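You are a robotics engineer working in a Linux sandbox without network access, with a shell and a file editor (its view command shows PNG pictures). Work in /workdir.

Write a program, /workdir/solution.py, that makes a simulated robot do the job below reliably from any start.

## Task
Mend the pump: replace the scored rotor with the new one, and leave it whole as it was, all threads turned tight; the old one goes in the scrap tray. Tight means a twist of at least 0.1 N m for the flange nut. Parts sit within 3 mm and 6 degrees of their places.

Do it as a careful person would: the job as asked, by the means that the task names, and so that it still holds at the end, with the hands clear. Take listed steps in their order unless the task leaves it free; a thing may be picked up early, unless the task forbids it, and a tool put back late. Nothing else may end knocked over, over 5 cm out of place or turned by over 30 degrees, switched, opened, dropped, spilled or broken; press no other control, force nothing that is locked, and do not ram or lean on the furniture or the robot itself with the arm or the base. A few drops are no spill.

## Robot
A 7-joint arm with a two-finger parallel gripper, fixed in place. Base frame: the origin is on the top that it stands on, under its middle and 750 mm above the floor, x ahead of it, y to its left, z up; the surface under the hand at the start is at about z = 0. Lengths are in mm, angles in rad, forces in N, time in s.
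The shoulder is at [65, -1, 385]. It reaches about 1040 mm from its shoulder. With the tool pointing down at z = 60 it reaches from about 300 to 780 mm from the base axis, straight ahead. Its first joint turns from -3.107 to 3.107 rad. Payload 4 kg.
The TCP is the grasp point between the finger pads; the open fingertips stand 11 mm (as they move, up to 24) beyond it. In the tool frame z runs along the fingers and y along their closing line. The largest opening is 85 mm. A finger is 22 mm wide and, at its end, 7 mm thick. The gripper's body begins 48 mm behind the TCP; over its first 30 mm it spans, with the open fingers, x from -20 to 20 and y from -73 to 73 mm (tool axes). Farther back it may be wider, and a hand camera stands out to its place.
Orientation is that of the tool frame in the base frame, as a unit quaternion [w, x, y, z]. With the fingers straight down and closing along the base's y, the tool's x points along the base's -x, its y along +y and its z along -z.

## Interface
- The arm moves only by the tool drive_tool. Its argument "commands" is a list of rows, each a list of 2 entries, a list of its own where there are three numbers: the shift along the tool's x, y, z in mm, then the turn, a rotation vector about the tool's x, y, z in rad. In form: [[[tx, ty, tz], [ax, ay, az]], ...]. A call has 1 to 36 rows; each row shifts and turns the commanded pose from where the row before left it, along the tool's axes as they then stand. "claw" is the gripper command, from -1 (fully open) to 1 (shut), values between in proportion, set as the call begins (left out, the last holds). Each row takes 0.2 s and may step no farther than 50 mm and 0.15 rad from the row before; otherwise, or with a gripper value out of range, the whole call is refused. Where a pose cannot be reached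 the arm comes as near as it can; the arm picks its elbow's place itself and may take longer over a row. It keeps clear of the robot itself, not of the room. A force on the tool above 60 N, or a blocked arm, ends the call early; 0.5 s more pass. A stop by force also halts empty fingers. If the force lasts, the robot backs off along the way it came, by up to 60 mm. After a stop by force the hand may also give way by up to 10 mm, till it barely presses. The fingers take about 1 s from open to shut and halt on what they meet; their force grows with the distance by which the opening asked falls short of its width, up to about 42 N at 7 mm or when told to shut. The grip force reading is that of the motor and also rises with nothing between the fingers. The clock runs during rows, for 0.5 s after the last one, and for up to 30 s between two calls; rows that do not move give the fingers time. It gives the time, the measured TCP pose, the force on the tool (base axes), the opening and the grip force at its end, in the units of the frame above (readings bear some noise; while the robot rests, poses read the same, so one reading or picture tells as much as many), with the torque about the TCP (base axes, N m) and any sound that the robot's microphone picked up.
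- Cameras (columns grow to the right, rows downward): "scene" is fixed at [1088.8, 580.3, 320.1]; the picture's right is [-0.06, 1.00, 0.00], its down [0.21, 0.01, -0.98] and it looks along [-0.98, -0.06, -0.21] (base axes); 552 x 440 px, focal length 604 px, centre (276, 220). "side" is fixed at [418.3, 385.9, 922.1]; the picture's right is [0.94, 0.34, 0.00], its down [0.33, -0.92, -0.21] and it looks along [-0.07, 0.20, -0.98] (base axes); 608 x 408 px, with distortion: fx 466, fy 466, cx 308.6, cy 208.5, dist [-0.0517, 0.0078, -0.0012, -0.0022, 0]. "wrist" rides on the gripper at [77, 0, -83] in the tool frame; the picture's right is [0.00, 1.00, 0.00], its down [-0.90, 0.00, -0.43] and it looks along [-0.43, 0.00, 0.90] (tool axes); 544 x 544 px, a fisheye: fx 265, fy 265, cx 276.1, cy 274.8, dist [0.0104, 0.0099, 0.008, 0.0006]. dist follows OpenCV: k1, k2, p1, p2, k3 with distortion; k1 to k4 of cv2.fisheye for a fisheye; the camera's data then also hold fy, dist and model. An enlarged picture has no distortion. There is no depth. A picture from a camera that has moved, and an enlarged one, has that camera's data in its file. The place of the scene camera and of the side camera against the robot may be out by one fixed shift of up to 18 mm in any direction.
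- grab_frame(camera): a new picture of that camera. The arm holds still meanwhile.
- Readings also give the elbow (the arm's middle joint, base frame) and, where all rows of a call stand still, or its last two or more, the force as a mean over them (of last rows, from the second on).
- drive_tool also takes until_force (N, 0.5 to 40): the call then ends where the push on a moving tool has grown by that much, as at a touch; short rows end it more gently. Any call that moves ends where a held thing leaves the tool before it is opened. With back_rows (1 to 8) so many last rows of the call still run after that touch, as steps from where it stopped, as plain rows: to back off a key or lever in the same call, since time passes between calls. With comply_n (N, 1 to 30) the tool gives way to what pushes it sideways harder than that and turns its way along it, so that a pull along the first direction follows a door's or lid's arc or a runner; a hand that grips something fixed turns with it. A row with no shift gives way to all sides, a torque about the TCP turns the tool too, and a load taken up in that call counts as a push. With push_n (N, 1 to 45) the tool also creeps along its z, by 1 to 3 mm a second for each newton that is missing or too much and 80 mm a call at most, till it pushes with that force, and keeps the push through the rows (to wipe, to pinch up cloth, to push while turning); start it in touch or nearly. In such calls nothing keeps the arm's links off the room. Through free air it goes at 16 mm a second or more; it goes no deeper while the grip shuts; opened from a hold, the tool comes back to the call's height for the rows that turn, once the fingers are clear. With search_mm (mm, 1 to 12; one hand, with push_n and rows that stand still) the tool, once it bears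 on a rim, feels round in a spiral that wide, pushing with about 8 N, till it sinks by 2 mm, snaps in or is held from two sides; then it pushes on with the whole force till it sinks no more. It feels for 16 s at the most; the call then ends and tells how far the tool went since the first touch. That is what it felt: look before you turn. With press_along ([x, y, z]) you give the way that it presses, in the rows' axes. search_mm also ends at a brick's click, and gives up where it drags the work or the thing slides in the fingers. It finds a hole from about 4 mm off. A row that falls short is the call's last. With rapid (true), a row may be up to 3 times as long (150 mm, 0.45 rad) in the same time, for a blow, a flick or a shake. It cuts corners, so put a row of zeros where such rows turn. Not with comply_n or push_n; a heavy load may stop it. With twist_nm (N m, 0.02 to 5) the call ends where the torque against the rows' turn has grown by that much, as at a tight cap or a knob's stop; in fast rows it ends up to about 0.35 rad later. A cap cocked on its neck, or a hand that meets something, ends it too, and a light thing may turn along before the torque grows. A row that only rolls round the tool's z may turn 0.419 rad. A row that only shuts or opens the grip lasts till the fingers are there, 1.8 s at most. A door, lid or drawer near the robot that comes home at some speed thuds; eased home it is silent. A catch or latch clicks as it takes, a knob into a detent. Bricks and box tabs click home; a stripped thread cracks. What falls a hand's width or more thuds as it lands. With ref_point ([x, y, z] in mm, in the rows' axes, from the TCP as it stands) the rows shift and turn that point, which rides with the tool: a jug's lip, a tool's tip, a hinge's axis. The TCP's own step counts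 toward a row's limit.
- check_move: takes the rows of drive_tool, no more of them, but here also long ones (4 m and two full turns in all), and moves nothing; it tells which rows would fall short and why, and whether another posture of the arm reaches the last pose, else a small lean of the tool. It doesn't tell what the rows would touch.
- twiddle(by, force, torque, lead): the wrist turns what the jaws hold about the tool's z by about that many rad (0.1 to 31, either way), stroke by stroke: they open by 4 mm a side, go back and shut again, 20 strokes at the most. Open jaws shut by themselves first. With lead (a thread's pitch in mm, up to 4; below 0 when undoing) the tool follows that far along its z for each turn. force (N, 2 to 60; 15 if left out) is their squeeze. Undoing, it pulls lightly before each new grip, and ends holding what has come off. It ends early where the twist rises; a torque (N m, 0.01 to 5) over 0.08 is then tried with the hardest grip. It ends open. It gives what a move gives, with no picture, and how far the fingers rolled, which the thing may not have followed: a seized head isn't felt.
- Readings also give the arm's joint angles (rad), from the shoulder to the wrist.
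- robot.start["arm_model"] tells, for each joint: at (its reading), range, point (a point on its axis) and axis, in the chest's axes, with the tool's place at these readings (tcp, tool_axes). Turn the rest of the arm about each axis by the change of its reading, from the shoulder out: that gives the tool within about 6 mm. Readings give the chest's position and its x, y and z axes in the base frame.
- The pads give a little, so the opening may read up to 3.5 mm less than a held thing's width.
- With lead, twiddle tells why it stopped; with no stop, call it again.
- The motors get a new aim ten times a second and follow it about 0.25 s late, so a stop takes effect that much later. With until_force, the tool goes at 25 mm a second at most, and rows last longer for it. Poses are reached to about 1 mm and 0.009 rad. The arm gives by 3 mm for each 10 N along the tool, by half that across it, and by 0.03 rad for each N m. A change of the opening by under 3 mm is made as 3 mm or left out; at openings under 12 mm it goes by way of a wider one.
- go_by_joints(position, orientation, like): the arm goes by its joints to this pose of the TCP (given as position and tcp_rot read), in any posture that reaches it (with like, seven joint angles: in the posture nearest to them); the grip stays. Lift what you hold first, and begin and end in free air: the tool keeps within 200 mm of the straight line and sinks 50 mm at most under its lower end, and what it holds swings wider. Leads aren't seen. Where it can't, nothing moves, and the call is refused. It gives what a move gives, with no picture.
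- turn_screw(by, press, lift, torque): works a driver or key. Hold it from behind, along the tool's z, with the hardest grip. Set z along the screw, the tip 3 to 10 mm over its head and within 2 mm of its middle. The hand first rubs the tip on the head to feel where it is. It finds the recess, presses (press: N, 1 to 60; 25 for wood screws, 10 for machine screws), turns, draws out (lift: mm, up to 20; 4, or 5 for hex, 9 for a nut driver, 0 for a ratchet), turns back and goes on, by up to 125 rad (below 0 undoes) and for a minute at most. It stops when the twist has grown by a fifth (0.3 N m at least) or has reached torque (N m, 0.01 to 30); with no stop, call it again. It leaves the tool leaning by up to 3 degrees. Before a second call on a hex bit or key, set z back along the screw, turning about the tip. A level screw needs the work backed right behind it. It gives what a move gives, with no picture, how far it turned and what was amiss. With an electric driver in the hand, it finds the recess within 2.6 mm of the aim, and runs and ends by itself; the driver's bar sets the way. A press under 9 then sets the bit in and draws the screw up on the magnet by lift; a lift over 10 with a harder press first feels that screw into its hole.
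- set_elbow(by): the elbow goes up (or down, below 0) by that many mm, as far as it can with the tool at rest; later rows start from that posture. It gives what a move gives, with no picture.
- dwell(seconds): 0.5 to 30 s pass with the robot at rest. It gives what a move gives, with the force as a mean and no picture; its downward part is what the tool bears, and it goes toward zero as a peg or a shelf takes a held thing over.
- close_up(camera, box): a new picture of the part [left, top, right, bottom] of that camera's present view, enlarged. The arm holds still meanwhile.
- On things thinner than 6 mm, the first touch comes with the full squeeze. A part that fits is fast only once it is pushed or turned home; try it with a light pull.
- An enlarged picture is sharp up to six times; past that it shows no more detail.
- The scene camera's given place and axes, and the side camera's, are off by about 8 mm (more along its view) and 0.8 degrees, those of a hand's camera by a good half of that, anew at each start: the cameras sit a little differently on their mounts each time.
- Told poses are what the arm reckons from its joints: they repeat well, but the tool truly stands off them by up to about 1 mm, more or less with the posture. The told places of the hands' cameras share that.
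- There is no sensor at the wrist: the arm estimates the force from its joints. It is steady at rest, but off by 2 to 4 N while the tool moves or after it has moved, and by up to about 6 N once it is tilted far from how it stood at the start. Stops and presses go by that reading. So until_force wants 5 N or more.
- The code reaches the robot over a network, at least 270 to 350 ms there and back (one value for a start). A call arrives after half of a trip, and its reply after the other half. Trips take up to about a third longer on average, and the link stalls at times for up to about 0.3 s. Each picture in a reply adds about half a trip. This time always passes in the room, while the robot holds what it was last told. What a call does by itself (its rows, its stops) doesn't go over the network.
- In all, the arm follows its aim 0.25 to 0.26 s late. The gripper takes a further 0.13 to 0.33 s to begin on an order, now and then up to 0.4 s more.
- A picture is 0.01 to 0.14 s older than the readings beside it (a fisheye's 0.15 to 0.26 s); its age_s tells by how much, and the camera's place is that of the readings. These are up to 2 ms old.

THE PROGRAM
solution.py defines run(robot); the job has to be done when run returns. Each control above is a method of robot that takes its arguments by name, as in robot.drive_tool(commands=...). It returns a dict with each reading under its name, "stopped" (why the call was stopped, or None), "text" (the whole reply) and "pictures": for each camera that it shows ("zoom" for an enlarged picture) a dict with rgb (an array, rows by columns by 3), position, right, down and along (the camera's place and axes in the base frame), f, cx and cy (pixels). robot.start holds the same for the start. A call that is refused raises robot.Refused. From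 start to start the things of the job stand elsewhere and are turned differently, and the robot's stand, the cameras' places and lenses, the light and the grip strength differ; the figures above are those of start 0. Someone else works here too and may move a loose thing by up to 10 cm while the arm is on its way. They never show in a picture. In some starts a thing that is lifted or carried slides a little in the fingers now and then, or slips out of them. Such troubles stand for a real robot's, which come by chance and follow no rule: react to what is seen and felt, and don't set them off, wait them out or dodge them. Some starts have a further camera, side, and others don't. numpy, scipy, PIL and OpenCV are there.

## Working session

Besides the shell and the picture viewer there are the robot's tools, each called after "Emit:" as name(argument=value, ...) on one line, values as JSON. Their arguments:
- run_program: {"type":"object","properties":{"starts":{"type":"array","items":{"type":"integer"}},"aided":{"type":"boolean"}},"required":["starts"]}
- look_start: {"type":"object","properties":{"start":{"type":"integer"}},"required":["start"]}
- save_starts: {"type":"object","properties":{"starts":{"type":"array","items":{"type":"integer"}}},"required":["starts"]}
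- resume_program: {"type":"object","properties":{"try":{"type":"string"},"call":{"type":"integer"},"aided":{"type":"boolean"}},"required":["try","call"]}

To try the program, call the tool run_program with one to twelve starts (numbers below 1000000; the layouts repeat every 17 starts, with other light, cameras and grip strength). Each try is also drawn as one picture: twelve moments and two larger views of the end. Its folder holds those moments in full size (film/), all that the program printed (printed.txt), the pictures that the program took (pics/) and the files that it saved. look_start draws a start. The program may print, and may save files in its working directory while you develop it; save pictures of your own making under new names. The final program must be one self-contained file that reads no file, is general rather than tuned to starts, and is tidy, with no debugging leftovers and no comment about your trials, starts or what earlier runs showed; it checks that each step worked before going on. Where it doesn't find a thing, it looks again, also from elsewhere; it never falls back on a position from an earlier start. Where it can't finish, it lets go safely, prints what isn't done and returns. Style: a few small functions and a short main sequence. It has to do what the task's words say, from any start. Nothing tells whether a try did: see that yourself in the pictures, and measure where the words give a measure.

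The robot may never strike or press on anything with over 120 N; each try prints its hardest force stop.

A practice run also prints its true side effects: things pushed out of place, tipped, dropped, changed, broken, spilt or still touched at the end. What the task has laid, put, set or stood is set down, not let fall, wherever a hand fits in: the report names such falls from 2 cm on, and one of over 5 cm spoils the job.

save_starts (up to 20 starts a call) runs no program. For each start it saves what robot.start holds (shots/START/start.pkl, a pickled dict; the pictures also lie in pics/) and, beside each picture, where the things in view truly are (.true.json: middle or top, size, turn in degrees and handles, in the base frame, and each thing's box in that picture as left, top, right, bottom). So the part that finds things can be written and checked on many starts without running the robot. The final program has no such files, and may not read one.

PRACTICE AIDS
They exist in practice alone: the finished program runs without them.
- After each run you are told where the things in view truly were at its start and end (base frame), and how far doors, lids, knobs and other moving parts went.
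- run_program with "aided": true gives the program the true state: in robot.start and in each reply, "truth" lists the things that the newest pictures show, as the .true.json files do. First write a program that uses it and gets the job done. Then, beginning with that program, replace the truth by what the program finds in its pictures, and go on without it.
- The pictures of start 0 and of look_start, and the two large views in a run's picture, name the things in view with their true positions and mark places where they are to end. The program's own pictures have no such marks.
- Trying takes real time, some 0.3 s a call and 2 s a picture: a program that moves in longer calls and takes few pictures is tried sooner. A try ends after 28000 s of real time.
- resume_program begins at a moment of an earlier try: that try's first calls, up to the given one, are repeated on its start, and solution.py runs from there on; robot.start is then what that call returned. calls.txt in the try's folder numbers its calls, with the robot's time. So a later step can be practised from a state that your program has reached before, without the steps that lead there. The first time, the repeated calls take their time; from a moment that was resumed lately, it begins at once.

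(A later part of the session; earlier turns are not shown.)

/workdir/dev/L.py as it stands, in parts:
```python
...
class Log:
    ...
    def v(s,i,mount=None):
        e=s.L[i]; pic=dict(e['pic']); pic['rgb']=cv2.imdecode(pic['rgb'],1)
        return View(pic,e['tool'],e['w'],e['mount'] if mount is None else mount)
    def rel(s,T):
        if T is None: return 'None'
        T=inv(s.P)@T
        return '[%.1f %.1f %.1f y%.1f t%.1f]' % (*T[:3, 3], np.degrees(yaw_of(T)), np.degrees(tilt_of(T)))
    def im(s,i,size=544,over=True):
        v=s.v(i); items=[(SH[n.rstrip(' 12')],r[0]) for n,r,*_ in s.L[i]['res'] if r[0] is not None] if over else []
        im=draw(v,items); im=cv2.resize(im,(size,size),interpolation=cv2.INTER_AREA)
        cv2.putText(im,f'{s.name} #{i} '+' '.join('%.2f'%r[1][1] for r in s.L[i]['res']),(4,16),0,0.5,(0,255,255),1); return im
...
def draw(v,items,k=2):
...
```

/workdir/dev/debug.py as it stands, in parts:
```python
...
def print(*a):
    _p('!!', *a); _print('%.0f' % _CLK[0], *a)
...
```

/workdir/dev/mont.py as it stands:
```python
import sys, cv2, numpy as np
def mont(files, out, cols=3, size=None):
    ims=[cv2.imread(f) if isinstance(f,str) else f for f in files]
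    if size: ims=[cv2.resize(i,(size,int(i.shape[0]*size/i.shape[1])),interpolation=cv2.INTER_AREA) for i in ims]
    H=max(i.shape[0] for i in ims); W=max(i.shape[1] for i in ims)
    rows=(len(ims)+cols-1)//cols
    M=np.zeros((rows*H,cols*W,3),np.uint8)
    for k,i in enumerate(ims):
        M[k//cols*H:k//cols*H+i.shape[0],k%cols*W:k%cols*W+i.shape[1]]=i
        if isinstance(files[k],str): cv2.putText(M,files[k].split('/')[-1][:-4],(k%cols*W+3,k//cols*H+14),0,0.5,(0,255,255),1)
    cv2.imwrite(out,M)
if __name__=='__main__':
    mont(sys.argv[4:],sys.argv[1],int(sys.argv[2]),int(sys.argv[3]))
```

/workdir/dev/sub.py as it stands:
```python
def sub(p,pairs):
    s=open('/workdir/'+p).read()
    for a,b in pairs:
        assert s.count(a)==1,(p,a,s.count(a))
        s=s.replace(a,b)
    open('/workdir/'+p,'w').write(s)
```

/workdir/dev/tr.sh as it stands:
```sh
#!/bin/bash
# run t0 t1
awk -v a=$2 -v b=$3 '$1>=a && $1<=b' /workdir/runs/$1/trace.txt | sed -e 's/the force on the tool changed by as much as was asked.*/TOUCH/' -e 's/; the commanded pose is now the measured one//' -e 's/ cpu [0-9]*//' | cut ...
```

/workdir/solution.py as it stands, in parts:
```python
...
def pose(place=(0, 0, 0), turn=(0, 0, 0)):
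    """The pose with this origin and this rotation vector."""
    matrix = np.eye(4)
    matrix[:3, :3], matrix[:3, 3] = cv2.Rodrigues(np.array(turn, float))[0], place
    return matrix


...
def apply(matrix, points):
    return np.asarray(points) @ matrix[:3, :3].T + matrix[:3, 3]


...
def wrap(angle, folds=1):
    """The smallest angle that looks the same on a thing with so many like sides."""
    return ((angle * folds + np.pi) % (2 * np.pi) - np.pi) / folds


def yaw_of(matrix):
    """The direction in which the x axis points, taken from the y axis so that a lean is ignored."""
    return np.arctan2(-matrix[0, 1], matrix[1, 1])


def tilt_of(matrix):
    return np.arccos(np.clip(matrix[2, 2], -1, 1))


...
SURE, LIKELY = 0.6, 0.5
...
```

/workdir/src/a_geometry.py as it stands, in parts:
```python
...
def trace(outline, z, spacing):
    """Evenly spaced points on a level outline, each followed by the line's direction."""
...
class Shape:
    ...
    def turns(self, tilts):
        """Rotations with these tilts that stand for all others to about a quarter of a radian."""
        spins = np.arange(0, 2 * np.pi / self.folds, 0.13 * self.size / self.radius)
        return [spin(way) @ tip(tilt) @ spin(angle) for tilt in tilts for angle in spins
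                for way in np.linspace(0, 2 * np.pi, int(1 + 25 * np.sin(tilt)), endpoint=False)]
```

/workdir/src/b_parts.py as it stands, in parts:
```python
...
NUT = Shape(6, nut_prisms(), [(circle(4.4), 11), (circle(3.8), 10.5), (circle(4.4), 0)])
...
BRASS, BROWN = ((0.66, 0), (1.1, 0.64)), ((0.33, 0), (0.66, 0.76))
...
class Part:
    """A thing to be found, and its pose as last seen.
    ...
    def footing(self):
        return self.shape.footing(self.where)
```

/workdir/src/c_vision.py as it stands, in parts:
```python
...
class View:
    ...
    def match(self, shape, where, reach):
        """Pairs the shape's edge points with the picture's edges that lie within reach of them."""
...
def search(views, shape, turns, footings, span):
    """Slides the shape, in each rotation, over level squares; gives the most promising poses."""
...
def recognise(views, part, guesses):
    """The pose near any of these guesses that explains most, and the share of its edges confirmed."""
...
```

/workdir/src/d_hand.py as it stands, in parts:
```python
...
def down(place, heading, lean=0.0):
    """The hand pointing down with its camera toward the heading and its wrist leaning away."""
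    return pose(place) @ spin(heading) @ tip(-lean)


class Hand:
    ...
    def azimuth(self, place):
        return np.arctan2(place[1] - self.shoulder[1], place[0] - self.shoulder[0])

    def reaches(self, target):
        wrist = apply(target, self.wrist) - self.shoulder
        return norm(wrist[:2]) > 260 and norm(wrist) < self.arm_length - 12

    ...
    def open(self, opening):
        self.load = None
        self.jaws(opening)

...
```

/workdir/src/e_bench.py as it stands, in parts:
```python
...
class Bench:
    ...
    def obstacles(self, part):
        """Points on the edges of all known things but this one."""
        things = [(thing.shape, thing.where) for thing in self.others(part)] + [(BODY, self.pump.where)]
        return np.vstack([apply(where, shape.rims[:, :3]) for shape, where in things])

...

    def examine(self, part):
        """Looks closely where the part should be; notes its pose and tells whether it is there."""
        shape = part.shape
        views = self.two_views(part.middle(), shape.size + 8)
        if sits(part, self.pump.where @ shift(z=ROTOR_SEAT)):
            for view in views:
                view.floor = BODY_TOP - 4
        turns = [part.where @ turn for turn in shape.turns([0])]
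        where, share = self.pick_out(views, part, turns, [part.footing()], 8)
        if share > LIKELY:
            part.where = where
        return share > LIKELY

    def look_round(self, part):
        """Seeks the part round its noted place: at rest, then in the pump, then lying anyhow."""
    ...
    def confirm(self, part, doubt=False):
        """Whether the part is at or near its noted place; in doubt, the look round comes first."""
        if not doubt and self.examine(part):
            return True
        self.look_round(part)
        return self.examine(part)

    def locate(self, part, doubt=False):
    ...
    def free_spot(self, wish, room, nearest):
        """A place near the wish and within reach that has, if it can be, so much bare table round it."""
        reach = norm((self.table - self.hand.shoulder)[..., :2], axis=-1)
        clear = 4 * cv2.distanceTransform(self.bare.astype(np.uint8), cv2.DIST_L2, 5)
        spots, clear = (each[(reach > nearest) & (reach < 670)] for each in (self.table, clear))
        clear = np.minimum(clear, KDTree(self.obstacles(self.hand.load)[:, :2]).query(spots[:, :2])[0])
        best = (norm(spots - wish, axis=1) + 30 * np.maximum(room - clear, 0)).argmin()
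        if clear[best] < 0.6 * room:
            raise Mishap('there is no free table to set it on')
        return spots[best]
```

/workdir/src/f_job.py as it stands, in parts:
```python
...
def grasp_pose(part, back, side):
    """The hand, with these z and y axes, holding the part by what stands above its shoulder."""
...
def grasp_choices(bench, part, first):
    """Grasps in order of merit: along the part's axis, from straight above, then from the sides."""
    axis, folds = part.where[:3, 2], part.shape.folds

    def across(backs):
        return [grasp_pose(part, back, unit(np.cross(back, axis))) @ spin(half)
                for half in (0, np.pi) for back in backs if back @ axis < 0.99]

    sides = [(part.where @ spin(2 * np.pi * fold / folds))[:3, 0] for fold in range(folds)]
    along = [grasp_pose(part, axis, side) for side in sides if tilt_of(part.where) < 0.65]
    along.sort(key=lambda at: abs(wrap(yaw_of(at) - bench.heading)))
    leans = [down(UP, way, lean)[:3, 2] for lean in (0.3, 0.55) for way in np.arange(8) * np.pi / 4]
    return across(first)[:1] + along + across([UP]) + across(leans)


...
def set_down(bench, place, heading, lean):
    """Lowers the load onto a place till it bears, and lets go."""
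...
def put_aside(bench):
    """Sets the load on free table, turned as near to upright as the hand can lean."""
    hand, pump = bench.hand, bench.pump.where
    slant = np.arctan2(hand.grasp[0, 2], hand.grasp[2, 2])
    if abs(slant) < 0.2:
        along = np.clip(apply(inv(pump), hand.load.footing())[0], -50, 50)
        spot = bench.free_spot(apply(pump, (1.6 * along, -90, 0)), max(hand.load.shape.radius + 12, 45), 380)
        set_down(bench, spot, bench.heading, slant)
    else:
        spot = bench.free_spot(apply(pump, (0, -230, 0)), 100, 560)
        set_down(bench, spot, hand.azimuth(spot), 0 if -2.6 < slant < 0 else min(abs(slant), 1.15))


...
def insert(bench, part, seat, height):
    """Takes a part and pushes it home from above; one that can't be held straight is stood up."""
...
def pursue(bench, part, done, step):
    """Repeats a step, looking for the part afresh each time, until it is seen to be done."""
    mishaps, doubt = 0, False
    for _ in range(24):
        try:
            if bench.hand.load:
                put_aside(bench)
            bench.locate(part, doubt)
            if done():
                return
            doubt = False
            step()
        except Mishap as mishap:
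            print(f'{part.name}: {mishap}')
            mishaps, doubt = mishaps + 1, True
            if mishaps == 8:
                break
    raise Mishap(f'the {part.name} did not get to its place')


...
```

```bash
cd /workdir; dev/tr.sh 024_start8 0 9999 220; echo; dev/tr.sh 025_start0 0 9999 200; echo; dev/tr.sh 026_start0 0 9999 330; echo; dev/tr.sh 027_start1 0 860 200
```

```text
778   see scored rotor [0, 1] n 6 None 0.00 call 258
792   see scored rotor [2, 3] n 77 [-1.1 9.9 9.5 y175.8 t30.8] 0.25 call 268
792   see scored rotor [2, 3] n 115 [9.2 -9.8 39.3 y143.2 t86.6] 0.59 call 268
792   see scored rotor [2, 3] n 195 [9.2 -9.8 39.3 y143.2 t86.5] 0.59 call 268
829   see scored rotor [4, 5] n 6 [9.2 -10.0 39.4 y149.8 t86.2] 0.72 call 274
832   plan [-15.3 6.5 63.1 y142.4 t31.5] in part [-8.7 20.0 31.0 y-66.6 t117.4] call 276
848   shut 25.2 35.4 [1.1, 0.8, 4.7] [-14.9 6.2 63.9 y142.2 t31.4]
849 !! scored rotor: the fingers missed it
866   see scored rotor [7, 8] n 77 [8.7 -10.5 39.2 y150.8 t86.2] 0.60 call 290
880   see scored rotor [9, 10] n 6 [8.6 -10.9 39.7 y150.9 t86.1] 0.69 call 296
883   plan [-13.2 14.2 62.5 y145.0 t31.5] in part [-16.0 14.8 33.9 y-42.7 t111.2] call 298
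899   shut 13.7 35.1 [0.9, -2.5, 4.9] [-12.8 13.3 64.4 y144.9 t31.7]
899  hold scored rotor [-39.5 -1.2 -9.8 y-18.4 t111.4] w 13.7 35.1 call 303
909   see scrap tray [12] n 17 [200.1 19.7 -0.0 y-0.2 t0.0] 0.94 call 308
918    call 312 [186.9 15.3 50.2 y21.5 t28.3] F [0.8, -0.6, 0.4] w 13.7 35.0 stopped in row 12: TOUCH
934   see scored rotor [13, 14] n 6 [155.0 2.6 21.6 y30.1 t85.0] 0.25 call 321
942   see scored rotor [15, 16] n 77 [162.3 4.8 28.4 y16.4 t106.8] 0.62 call 327
956   see scored rotor [17, 18] n 6 [162.4 4.9 28.2 y-10.4 t106.8] 0.75 call 333
964   see scrap tray [19, 20] n 18 [199.8 19.9 -0.0 y0.1 t0.0] 0.85 call 339
964 DONE scored rotor call 339
964 !! The pump is mended.

693   see cover [0, 1] n 18 [-3.3 -40.8 89.3 y92.7 t1.8] 0.18 call 212
708   see cover [2, 3] n 30 [-6.0 -70.4 10.7 y14.3 t14.5] 0.42 call 222
708   see cover [2, 3] n 236 [-6.1 -71.4 18.4 y17.1 t28.5] 0.82 call 222
745   see cover [4, 5] n 18 [-6.1 -71.2 18.3 y17.1 t28.7] 0.75 call 228
749   plan [-8.4 -88.2 49.5 y-78.2 t28.7] in part [0.0 -0.0 35.5 y-90.0 t0.0] call 230
760   shut 31.9 42.0 [0.0, -0.6, -0.5] [-8.3 -87.9 49.6 y-78.0 t28.5]
760  hold cover [0.1 -0.0 -35.5 y89.9 t0.2] w 31.9 42.0 call 235
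771    call 240 [-31.0 -181.0 35.2 y-90.1 t0.1] F [0.7, -0.8, -1.9] w 31.9 41.2 stopped in row 10: TOUCH
783   see cover [7, 8] n 18 [-30.4 -181.4 -0.9 y-0.2 t0.2] 0.89 call 249
783 DONE cover call 249
783 !! The pump is mended.

1208   see new rotor [0, 1] n 6 None 0.00 call 466
1222   see new rotor [2, 3] n 77 [-173.5 10.7 77.9 y-1.5 t113.4] 0.21 call 476
1222   see new rotor [2, 3] n 195 [-91.5 19.1 10.6 y-0.6 t87.6] 0.30 call 476
1266   see new rotor [4, 5] n 6 None 0.00 call 486
1274   see new rotor [7] n 56 [-55.7 37.9 33.9 y-57.8 t97.7] 0.35 call 492
1278   see new rotor [8] n 56 [-219.3 6.0 35.2 y-3.6 t100.0] 0.37 call 494
1282   see new rotor [9] n 56 [-130.8 91.6 28.4 y31.0 t104.3] 0.65 call 496
1294   see new rotor [10, 11] n 6 [-130.1 94.7 23.9 y-98.7 t106.8] 0.65 call 503
1299   see outer ring [12] n 7 [-2.8 0.3 35.0 y0.1 t0.0] 0.82 call 506
1307   see new rotor [13, 14] n 6 [-130.1 94.4 24.4 y-125.3 t106.8] 0.66 call 512
1309   plan [-106.6 127.6 34.7 y-125.3 t0.0] in part [21.6 0.0 36.0 y0.0 t106.8] call 514
1320   shut 13.9 42.0 [-0.8, -0.5, 0.7] [-106.6 127.2 34.6 y-125.5 t0.1]
1320  hold new rotor [40.3 -0.1 -10.2 y0.2 t106.7] w 13.9 42.0 call 519
1336    call 524 [82.7 -273.0 34.7 y-6.9 t0.3] F [-1.4, 0.2, 0.6] w 13.9 41.9 stopped in row 12: TOUCH
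1351   see new rotor [16, 17] n 6 [122.5 -278.2 24.5 y-7.9 t107.2] 0.73 call 533
1357   see outer ring [18] n 7 [-2.9 0.2 35.0 y-51.3 t0.0] 0.80 call 536
1366   see new rotor [19, 20] n 6 [122.5 -278.2 24.4 y-7.5 t107.2] 0.74 call 542
1369   plan [82.3 -272.8 34.5 y172.3 t0.0] in part [21.6 0.2 35.8 y-179.5 t107.2] call 544
1385   shut 13.9 41.7 [-1.2, 0.6, 0.4] [82.2 -272.3 34.9 y172.1 t0.0]
1385  hold new rotor [-40.7 0.4 -10.5 y-179.7 t107.2] w 13.9 41.7 call 549
1407    call 555 [-354.8 334.2 46.7 y68.0 t65.9] F [-0.9, -0.2, -0.1] w 13.9 41.5 stopped in row 12: TOUCH
1424   see new rotor [22, 23] n 6 [-358.8 326.7 2.8 y-111.8 t35.5] 0.79 call 564
1431   see outer ring [24] n 7 [-3.8 -0.5 35.0 y-51.3 t0.0] 0.84 call 567
1441   see new rotor [25, 26] n 6 [-358.8 326.5 2.8 y-57.1 t35.6] 0.79 call 573
1443   plan [-348.1 352.5 55.0 y-112.3 t0.0] in part [3.7 -6.6 58.8 y-60.5 t35.6] call 575
1452    call 577 [-348.1 348.7 134.4 y107.5 t0.4] F [-0.7, 0.6, 0.3] w 27.1 0.0 None ['out of reach, approached as far as the arm can: row 26 (row 26: joint 7 at its end (1 is at the shoulder); short by 1.0 mm and 0.122 rad)']
1454    call 578 [-348.2 348.7 134.7 y107.5 t0.3] F [-0.8, 0.4, 0.1] w 27.1 0.1 None ['out of reach, approached as far as the arm can: row 1 (row 1: joint 7 at its end (1 is at the shoulder); short by 0.0 mm and 0.14 rad)']
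1455    call 579 [-348.2 348.7 134.6 y107.5 t0.3] F [-0.9, 0.6, 0.3] w 27.1 0.0 None ['out of reach, approached as far as the arm can: row 1 (row 1: joint 7 at its end (1 is at the shoulder); short by 6.0 mm and 0.122 rad)']
1455 !! new rotor: the arm fell short
1468   see new rotor [28, 29] n 77 [-358.8 326.2 3.1 y-57.1 t35.5] 0.72 call 586
1483   see new rotor [30, 31] n 6 [-358.7 326.3 3.4 y13.6 t35.6] 0.80 call 592
1490   see outer ring [32] n 7 [-3.8 -0.4 35.0 y-51.3 t0.0] 0.81 call 595
1499   see new rotor [33, 34] n 6 [-358.8 326.7 2.4 y68.2 t35.4] 0.79 call 601
1502   plan [-352.2 352.5 54.5 y-131.3 t17.2] in part [-8.6 3.8 57.7 y156.4 t44.5] call 603
1511    call 605 [-349.1 343.2 136.0 y97.4 t10.0] F [16.5, -4.1, 0.9] w 26.8 0.1 None ['out of reach, approached as far as the arm can: row 26 (row 26: joint 7 at its end (1 is at the shoulder); short by 0.0 mm and 0.14 rad)']
1512    call 606 [-349.2 343.2 136.0 y97.4 t10.0] F [16.5, -4.2, 1.0] w 26.8 0.0 None ['out of reach, approached as far as the arm can: row 1 (row 1: joint 7 at its end (1 is at the shoulder); short by 0.0 mm and 0.14 rad)']
1512 !! new rotor: the arm fell short
1518 !! new rotor: the arm fell short
1529   see new rotor [36, 37] n 77 [-358.7 326.2 3.3 y67.9 t35.5] 0.72 call 615
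1542   see new rotor [38, 39] n 6 [-358.8 326.2 2.9 y123.0 t35.6] 0.80 call 621
1548   see outer ring [40] n 7 [-3.7 -0.4 35.0 y0.0 t0.0] 0.84 call 624
1558   see new rotor [41, 42] n 6 [-358.7 326.4 2.9 y-166.4 t35.5] 0.79 call 630
1561   plan [-348.1 348.1 54.9 y-105.6 t17.2] in part [4.1 10.0 56.3 y67.8 t51.8] call 632
1572   shut 13.7 41.9 [-0.8, 0.0, 1.6] [-348.1 348.0 55.0 y-105.7 t17.2]
1572  hold new rotor [37.6 -0.1 -43.3 y-56.3 t51.9] w 13.7 41.9 call 637
1592    call 643 [-11.2 -294.5 52.6 y-10.5 t0.0] F [-0.2, -0.2, -0.8] w 13.7 41.5 stopped in row 12: TOUCH
1606   see new rotor [44, 45] n 6 [28.2 -298.8 4.1 y-68.4 t38.1] 0.44 call 652
1614   see new rotor [46, 47] n 77 [27.2 -300.0 3.2 y168.1 t35.2] 0.74 call 658
1628   see new rotor [48, 49] n 6 [27.2 -300.0 3.3 y-137.1 t35.1] 0.81 call 664
1634   see outer ring [50] n 7 [-3.6 -0.5 35.0 y0.1 t0.0] 0.84 call 667
1643   see new rotor [51, 52] n 6 [27.3 -299.7 2.9 y-137.0 t35.2] 0.81 call 673
1646   plan [-4.9 -293.0 49.4 y-101.8 t35.2] in part [0.0 0.0 57.0 y30.0 t0.0] call 675
1657   shut 13.9 42.7 [-0.2, 0.6, 2.7] [-4.4 -293.1 49.9 y-101.6 t35.1]
1657  hold new rotor [0.1 -0.6 -57.0 y-30.1 t0.1] w 13.9 42.7 call 680
1667   see new rotor [54] n 19 [0.7 0.1 41.1 y-119.9 t0.2] 0.73 call 685
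1667   grasp [0.3 0.0 -57.4 y-30.3 t0.3]
1676    call 687 [-0.2 -0.1 70.3 y-89.6 t0.4] F [-2.2, -0.1, 1.2] w 13.9 41.8 stopped in row 27: TOUCH
1689   see new rotor [55, 56] n 6 [-0.6 -0.6 13.0 y-120.0 t0.0] 0.78 call 696
1689 DONE new rotor call 696
1689 !! The pump is mended.

695   see cover [0, 1] n 18 [-2.2 -33.6 80.2 y29.8 t2.4] 0.19 call 218
709   see cover [2, 3] n 30 [-1.8 11.2 -1.8 y-14.3 t3.2] 0.34 call 228
709   see cover [2, 3] n 236 [-0.0 0.5 27.4 y0.1 t0.1] 0.45 call 228
752   see cover [4, 5] n 18 [-3.8 -36.4 82.2 y29.8 t0.6] 0.21 call 238
761   see cover [7] n 23 [-27.7 -173.1 13.0 y24.8 t1.1] 0.51 call 244
772   see cover [8, 9] n 18 [-27.7 -172.5 15.3 y-154.7 t0.3] 0.57 call 251
774   plan [-27.7 -172.5 50.8 y-64.7 t0.0] in part [0.0 0.0 35.5 y90.0 t0.0] call 253
784   shut 0.0 31.3 [0.8, 1.3, 3.6] [-28.1 -172.3 50.7 y-64.9 t0.0]
786 !! cover: the fingers missed it
797   see cover [11, 12] n 30 [-27.7 -172.1 14.7 y-155.1 t0.7] 0.53 call 267
797   see cover [11, 12] n 236 [-27.7 -172.1 14.7 y-155.1 t0.7] 0.53 call 267
834   see cover [13, 14] n 18 [-27.7 -172.4 15.5 y25.2 t0.2] 0.58 call 273
837   plan [-27.7 -172.4 51.0 y115.2 t0.0] in part [0.0 0.0 35.5 y90.0 t0.0] call 275
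852   shut 0.0 37.0 [0.7, 0.0, 1.4] [-27.5 -172.7 50.7 y115.2 t0.2]
854 !! cover: the fingers missed it
```

```bash
cd /workdir; cat > /tmp/a.py <<'E'
import sys,time; sys.path.insert(0,'dev')
from L import *
g=Log('020_start5'); h=Log('027_start1')
ims=[g.im(24,500),g.im(25,500),h.im(9,500)]
vs=[g.v(24),g.v(25)]; part=Part('n',NUT,BRASS,13,3.8,(0,1.8,np.pi),3)
T=g.L[25]['res'][0][1][0]; print(g.rel(T),NUT.footing(T)[2],g.L[25]['res'][0][3:])
ims.append(cv2.resize(draw(vs[0],[(NUT,T)]),(500,500)))
W,s=recognise(vs,part,search(vs,NUT,NUT.turns([1.6,1.8,2]),[NUT.footing(T)*[1,1,0]],10)); print(g.rel(W),s,NUT.footing(W)[2])
ims+=[cv2.resize(draw(v,[(NUT,W)]),(500,500)) for v in vs]
cv2.imwrite('/tmp/m.png',np.vstack([np.hstack(ims[i:i+3]) for i in (0,3)]))
E
python3 /tmp/a.py
```

```text
[-13.3 -230.4 14.3 y-7.3 t110.0] 3.9944726683734917 ([array([487.93, 376.39,   7.23])], 8)
[-12.9 -227.4 7.8 y-24.2 t101.3] 0.8093922651933702 -0.8788322394554209
```

View /tmp/m.png

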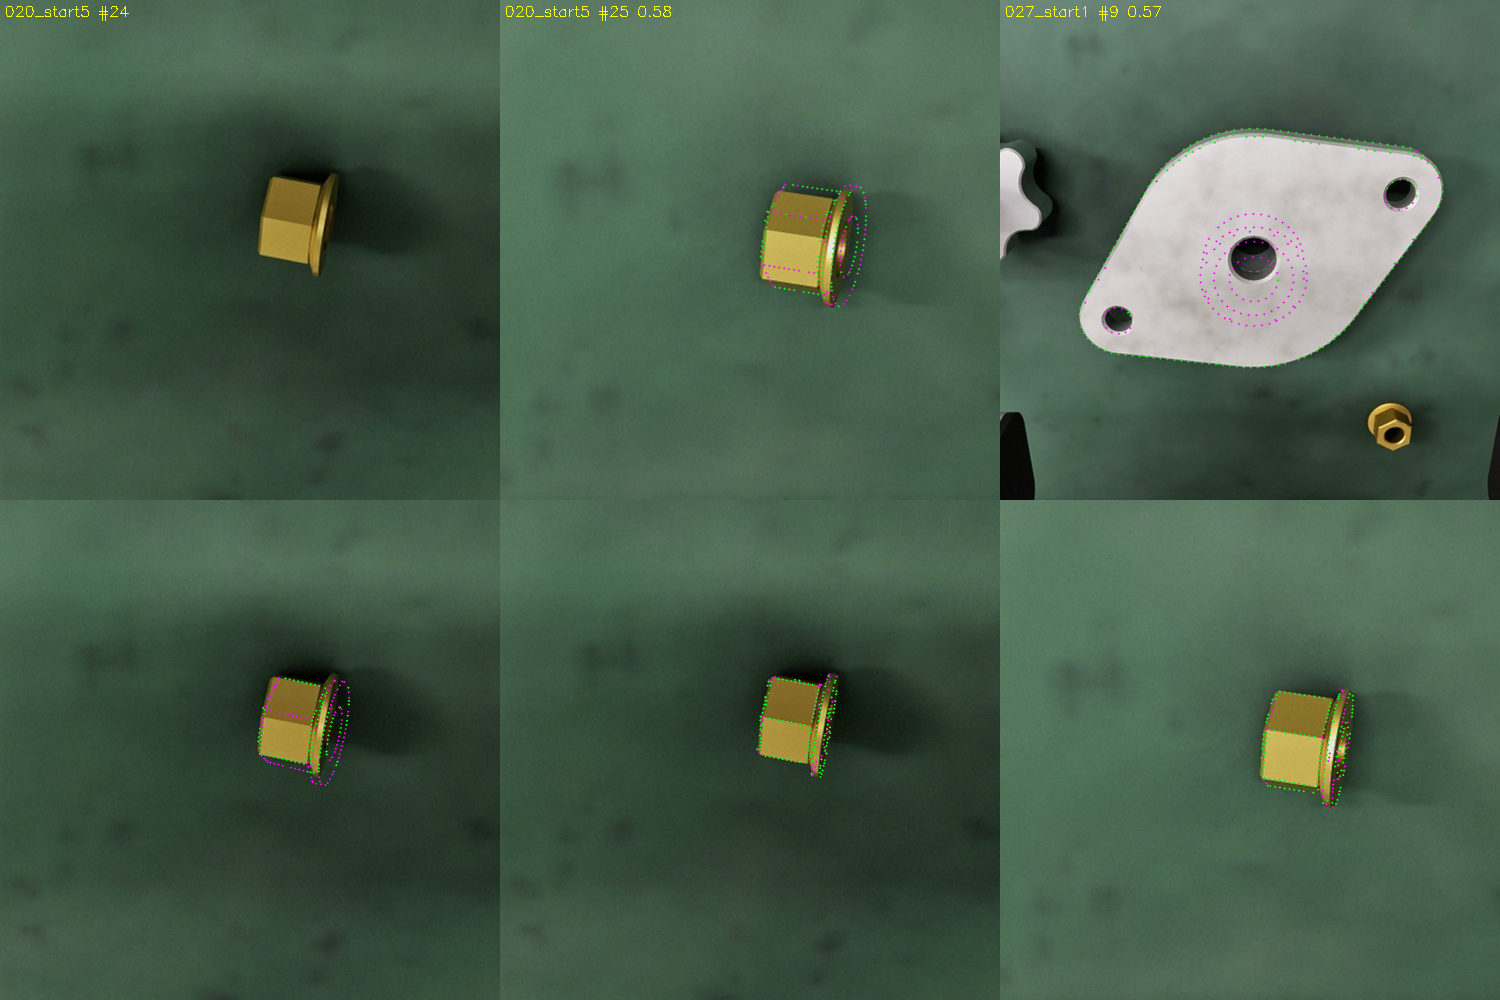

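```bash
cd /workdir; python3 - <<'E'
import glob,re,collections,numpy as np
S=collections.defaultdict(list)
for f in glob.glob('runs/01[6-9]*/trace.txt')+glob.glob('runs/02*/trace.txt'):
    for l in open(f):
        m=re.match(r'\d+ +see (\D+?)(?: \d)? \[(\d+), (\d+)\] n (\d+) \[(\S+) (\S+) (\S+) y\S+ t(\S+)\] (\S+)',l)
        if m and int(m[4])<20:
            k=(m[1],'up' if float(m[8])<8 else 'tilt','pump' if np.hypot(float(m[5]),float(m[6]))<55 else 'off')
            S[k].append(float(m[9]))
for k,v in sorted(S.items()):
    v=np.sort(v); print(k,len(v),v[v>0.4][:12],'med',np.median(v))
E
```

```text
('cover', 'tilt', 'off') 6 [0.75 0.84 0.84 0.85 0.85 0.86] med 0.845
('cover', 'tilt', 'pump') 15 [0.65 0.67 0.67 0.68 0.68 0.68 0.68 0.73 0.74 0.75 0.75 0.75] med 0.68
('cover', 'up', 'off') 46 [0.57 0.57 0.58 0.59 0.78 0.84 0.84 0.84 0.85 0.86 0.86 0.86] med 0.9
('cover', 'up', 'pump') 46 [0.67 0.7  0.7  0.74 0.74 0.74 0.75 0.75 0.75 0.75 0.76 0.76] med 0.78
('new rotor', 'tilt', 'off') 53 [0.44 0.65 0.66 0.66 0.66 0.66 0.67 0.67 0.68 0.68 0.68 0.68] med 0.76
('new rotor', 'tilt', 'pump') 2 [0.74 0.75] med 0.745
('new rotor', 'up', 'off') 67 [0.64 0.7  0.72 0.75 0.76 0.76 0.76 0.76 0.76 0.76 0.77 0.77] med 0.8
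('new rotor', 'up', 'pump') 26 [0.61 0.63 0.66 0.66 0.69 0.72 0.73 0.77 0.78 0.78 0.78 0.78] med 0.705
('nut', 'tilt', 'off') 6 [0.58 0.75 0.81 0.82 0.84 0.84] med 0.815
('nut', 'up', 'off') 100 [0.77 0.78 0.78 0.78 0.83 0.84 0.84 0.84 0.84 0.84 0.84 0.85] med 0.87
('nut', 'up', 'pump') 259 [0.63 0.69 0.71 0.72 0.75 0.76 0.76 0.76 0.77 0.78 0.83 0.83] med 0.9
('scored rotor', 'tilt', 'off') 10 [0.72 0.75 0.75 0.77 0.77 0.79 0.8 ] med 0.75
('scored rotor', 'tilt', 'pump') 11 [0.69 0.72 0.77 0.78 0.78 0.79 0.79 0.79 0.8  0.8  0.81] med 0.79
('scored rotor', 'up', 'off') 38 [0.63 0.64 0.67 0.67 0.68 0.68 0.69 0.69 0.69 0.69 0.7  0.7 ] med 0.71
('scored rotor', 'up', 'pump') 24 [0.5  0.6  0.61 0.62 0.62 0.64 0.65 0.66 0.73 0.73 0.73 0.73] med 0.735
('scrap tray', 'tilt', 'off') 1 [0.52] med 0.52
('scrap tray', 'up', 'off') 72 [0.62 0.63 0.64 0.65 0.68 0.69 0.69 0.7  0.7  0.71 0.72 0.72] med 0.91
```

```bash
cd /workdir; cat > /tmp/e.py <<'E'
import sys; sys.path.insert(0,'dev')
from sub import sub
sub('src/e_bench.py',[('def examine(self, part):','def examine(self, part, needed):'),
('''        if share > LIKELY:
            part.where = where
        return share > LIKELY
''','''        if share > needed:
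            part.where = where
        return share > needed
'''),
('''        """Whether the part is at or near its noted place; in doubt, the look round comes first."""
        if not doubt and self.examine(part):
            return True
        self.look_round(part)
        return self.examine(part)
''','''        """Whether the part is at or near its noted place. One that may have tumbled is sought first."""
        if not doubt and tilt_of(part.where) < 0.2 and self.examine(part, SURE):
            return True
        self.look_round(part)
        return self.examine(part, LIKELY)
'''),
('''        """A place near the wish and within reach that has, if it can be, so much bare table round it."""
        reach = norm((self.table - self.hand.shoulder)[..., :2], axis=-1)
        clear = 4 * cv2.distanceTransform(self.bare.astype(np.uint8), cv2.DIST_L2, 5)
        spots, clear = (each[(reach > nearest) & (reach < 670)] for each in (self.table, clear))
        clear = np.minimum(clear, KDTree(self.obstacles(self.hand.load)[:, :2]).query(spots[:, :2])[0])
        best = (norm(spots - wish, axis=1) + 30 * np.maximum(room - clear, 0)).argmin()
''','''        """A place on the free side, near a wish in the pump's frame, with about so much room round it."""
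        reach = norm((self.table - self.hand.shoulder)[..., :2], axis=-1)
        local = apply(inv(self.pump.where), self.table)
        usable = (reach > nearest) & (reach < 670) & (local[..., 1] < 0)
        spots, taken = self.table[usable], KDTree(self.obstacles(self.hand.load)[:, :2])
        clear = 4 * cv2.distanceTransform(self.bare.astype(np.uint8), cv2.DIST_L2, 5)[usable]
        clear = np.minimum(clear, taken.query(spots[:, :2])[0])
        best = (norm(local[usable] - wish, axis=1) + 30 * np.maximum(room - clear, 0)).argmin()
''')])
sub('src/d_hand.py',[('''        wrist = apply(target, self.wrist) - self.shoulder
        return norm(wrist[:2]) > 260 and norm(wrist) < self.arm_length - 12''','''        """Whether the elbow and the last joint allow this pose."""
        wrist = apply(target, self.wrist)
        out, roll = wrist - self.shoulder, wrap(yaw_of(target) - self.azimuth(wrist))
        return norm(out[:2]) > 260 and norm(out) < self.arm_length - 12 and abs(roll) < 2.75''')])
sub('src/f_job.py',[("along = [grasp_pose(part, axis, side) for side in sides if tilt_of(part.where) < 0.65]",
"along = [grasp_pose(part, axis * np.sign(axis[2]), side) for side in sides if abs(axis[2]) > 0.8]"),
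("if back @ axis < 0.99]","if abs(back @ axis) < 0.99]"),
("bench.free_spot(apply(pump, (1.6 * along, -90, 0)), max","bench.free_spot((1.6 * along, -90, 0), max"),
('''        spot = bench.free_spot(apply(pump, (0, -230, 0)), 100, 560)
        set_down(bench, spot, hand.azimuth(spot), 0 if -2.6 < slant < 0 else min(abs(slant), 1.15))
''','''        spot = bench.free_spot((0, -230, 0), 100, 510)
        heading, lean = hand.azimuth(spot), 0 if -2.6 < slant < 0 else min(abs(slant), 1.15)
        set_down(bench, apply(down(spot, heading), (50, 0, 0)), heading, lean)
''')])
E
python3 /tmp/e.py;  python3 dev/mkresume.py 018_start5:173:take_off_nuts:  018_start0:453:fit_new_rotor:  | cut -c1-100; sed -i 's/if mishaps == 8/if mishaps == 4/' solution.py
```

```text
1197 lines
018_start5:173:take_off_nuts: 626.4 {'cover': '[0.0 -0.0 36.0 y0.0 t0.0]', 'scored rotor': '[0.0 -0.
018_start0:453:fit_new_rotor: 1190.9 {'cover': '[-22.2 -195.3 -0.8 y0.1 t0.1]', 'scored rotor': '[17
```

Emit:
resume_program(try="018_start5", call=173)

```text
start 5: the program ran to its end; ended at 814 s after 84 calls; force stops 0; side effects: none; picture: runs/028_start5/film.png
truly, at the start (base frame, mm): new rotor middle [110.0, 388.0, 33.0], turned -45.0 degrees; pump cover middle [325.0, 537.0, 49.0], turned 45.0 degrees; flange nut middle [290.0, 502.0, 51.0], turned 45.0 degrees; flange nut middle [361.0, 573.0, 51.0], turned 45.0 degrees; scored rotor middle [325.0, 537.0, 46.0], turned 45.0 degrees; pump scrap top [452.0, 693.0, 4.0], turned 45.0 degrees; leaflet middle [123.0, 673.0, 133.0], turned 35.0 degrees; red flat connector middle [-3.0, 258.0, 8.0], turned -45.0 degrees; blue flat connector middle [32.0, 223.0, 8.0], turned -45.0 degrees; yellow flat connector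 middle [67.0, 188.0, 8.0], turned -45.0 degrees
truly, at the end (base frame, mm): new rotor middle [110.0, 388.0, 33.0], turned -45.0 degrees; pump cover middle [325.0, 537.0, 49.0], turned 45.0 degrees; flange nut middle [337.0, 413.0, 5.0], turned 105.0 degrees; flange nut middle [484.0, 364.0, 5.0], turned -169.0 degrees; scored rotor middle [325.0, 537.0, 46.0], turned 45.0 degrees; pump scrap top [452.0, 693.0, 4.0], turned 45.0 degrees; scrap tray middle [452.0, 693.0, 16.0], turned 45.0 degrees
811 The pump is mended.
cpu 49
```

Emit:
resume_program(try="018_start0", call=453)

```text
start 0: the program ran to its end; ended at 3852 s after 1046 calls; force stops 0; side effects: none; picture: runs/029_start0/film.png
truly, at the start (base frame, mm): new rotor middle [153.0, 451.0, 33.0], turned 165.0 degrees; pump cover middle [325.0, 537.0, 49.0], turned 45.0 degrees; flange nut middle [290.0, 502.0, 51.0], turned 45.0 degrees; flange nut middle [361.0, 573.0, 51.0], turned 45.0 degrees; scored rotor middle [325.0, 537.0, 46.0], turned 45.0 degrees; pump scrap top [452.0, 693.0, 4.0], turned 45.0 degrees; red flat connector middle [-3.0, 258.0, 8.0], turned -45.0 degrees; blue flat connector middle [32.0, 223.0, 8.0], turned -45.0 degrees; leaflet middle [138.0, 764.0, 133.0], turned 44.0 degrees; yellow flat connector middle [67.0, 188.0, 8.0], turned -45.0 degrees
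truly, at the end (base frame, mm): outer rotor middle [323.0, 536.0, 29.0], turned 45.0 degrees; new rotor middle [530.0, 311.0, 16.0], turned -146.0 degrees; pump cover middle [447.0, 384.0, 13.0], turned 45.0 degrees; flange nut middle [331.0, 411.0, 5.0], turned 105.0 degrees; flange nut middle [448.0, 527.0, 5.0], turned -75.0 degrees; scored rotor middle [455.0, 696.0, 20.0], turned -120.0 degrees; pump scrap top [455.0, 696.0, 4.0], turned 45.0 degrees; scrap tray middle [455.0, 696.0, 16.0], turned 45.0 degrees
1398 new rotor: the fingers met something on the way down
1513 new rotor: the fingers met something on the way down
1629 new rotor: the fingers missed it
3850 Stopped, as the new rotor did not get to its place. Not done: fit new rotor.
cpu 1054
```

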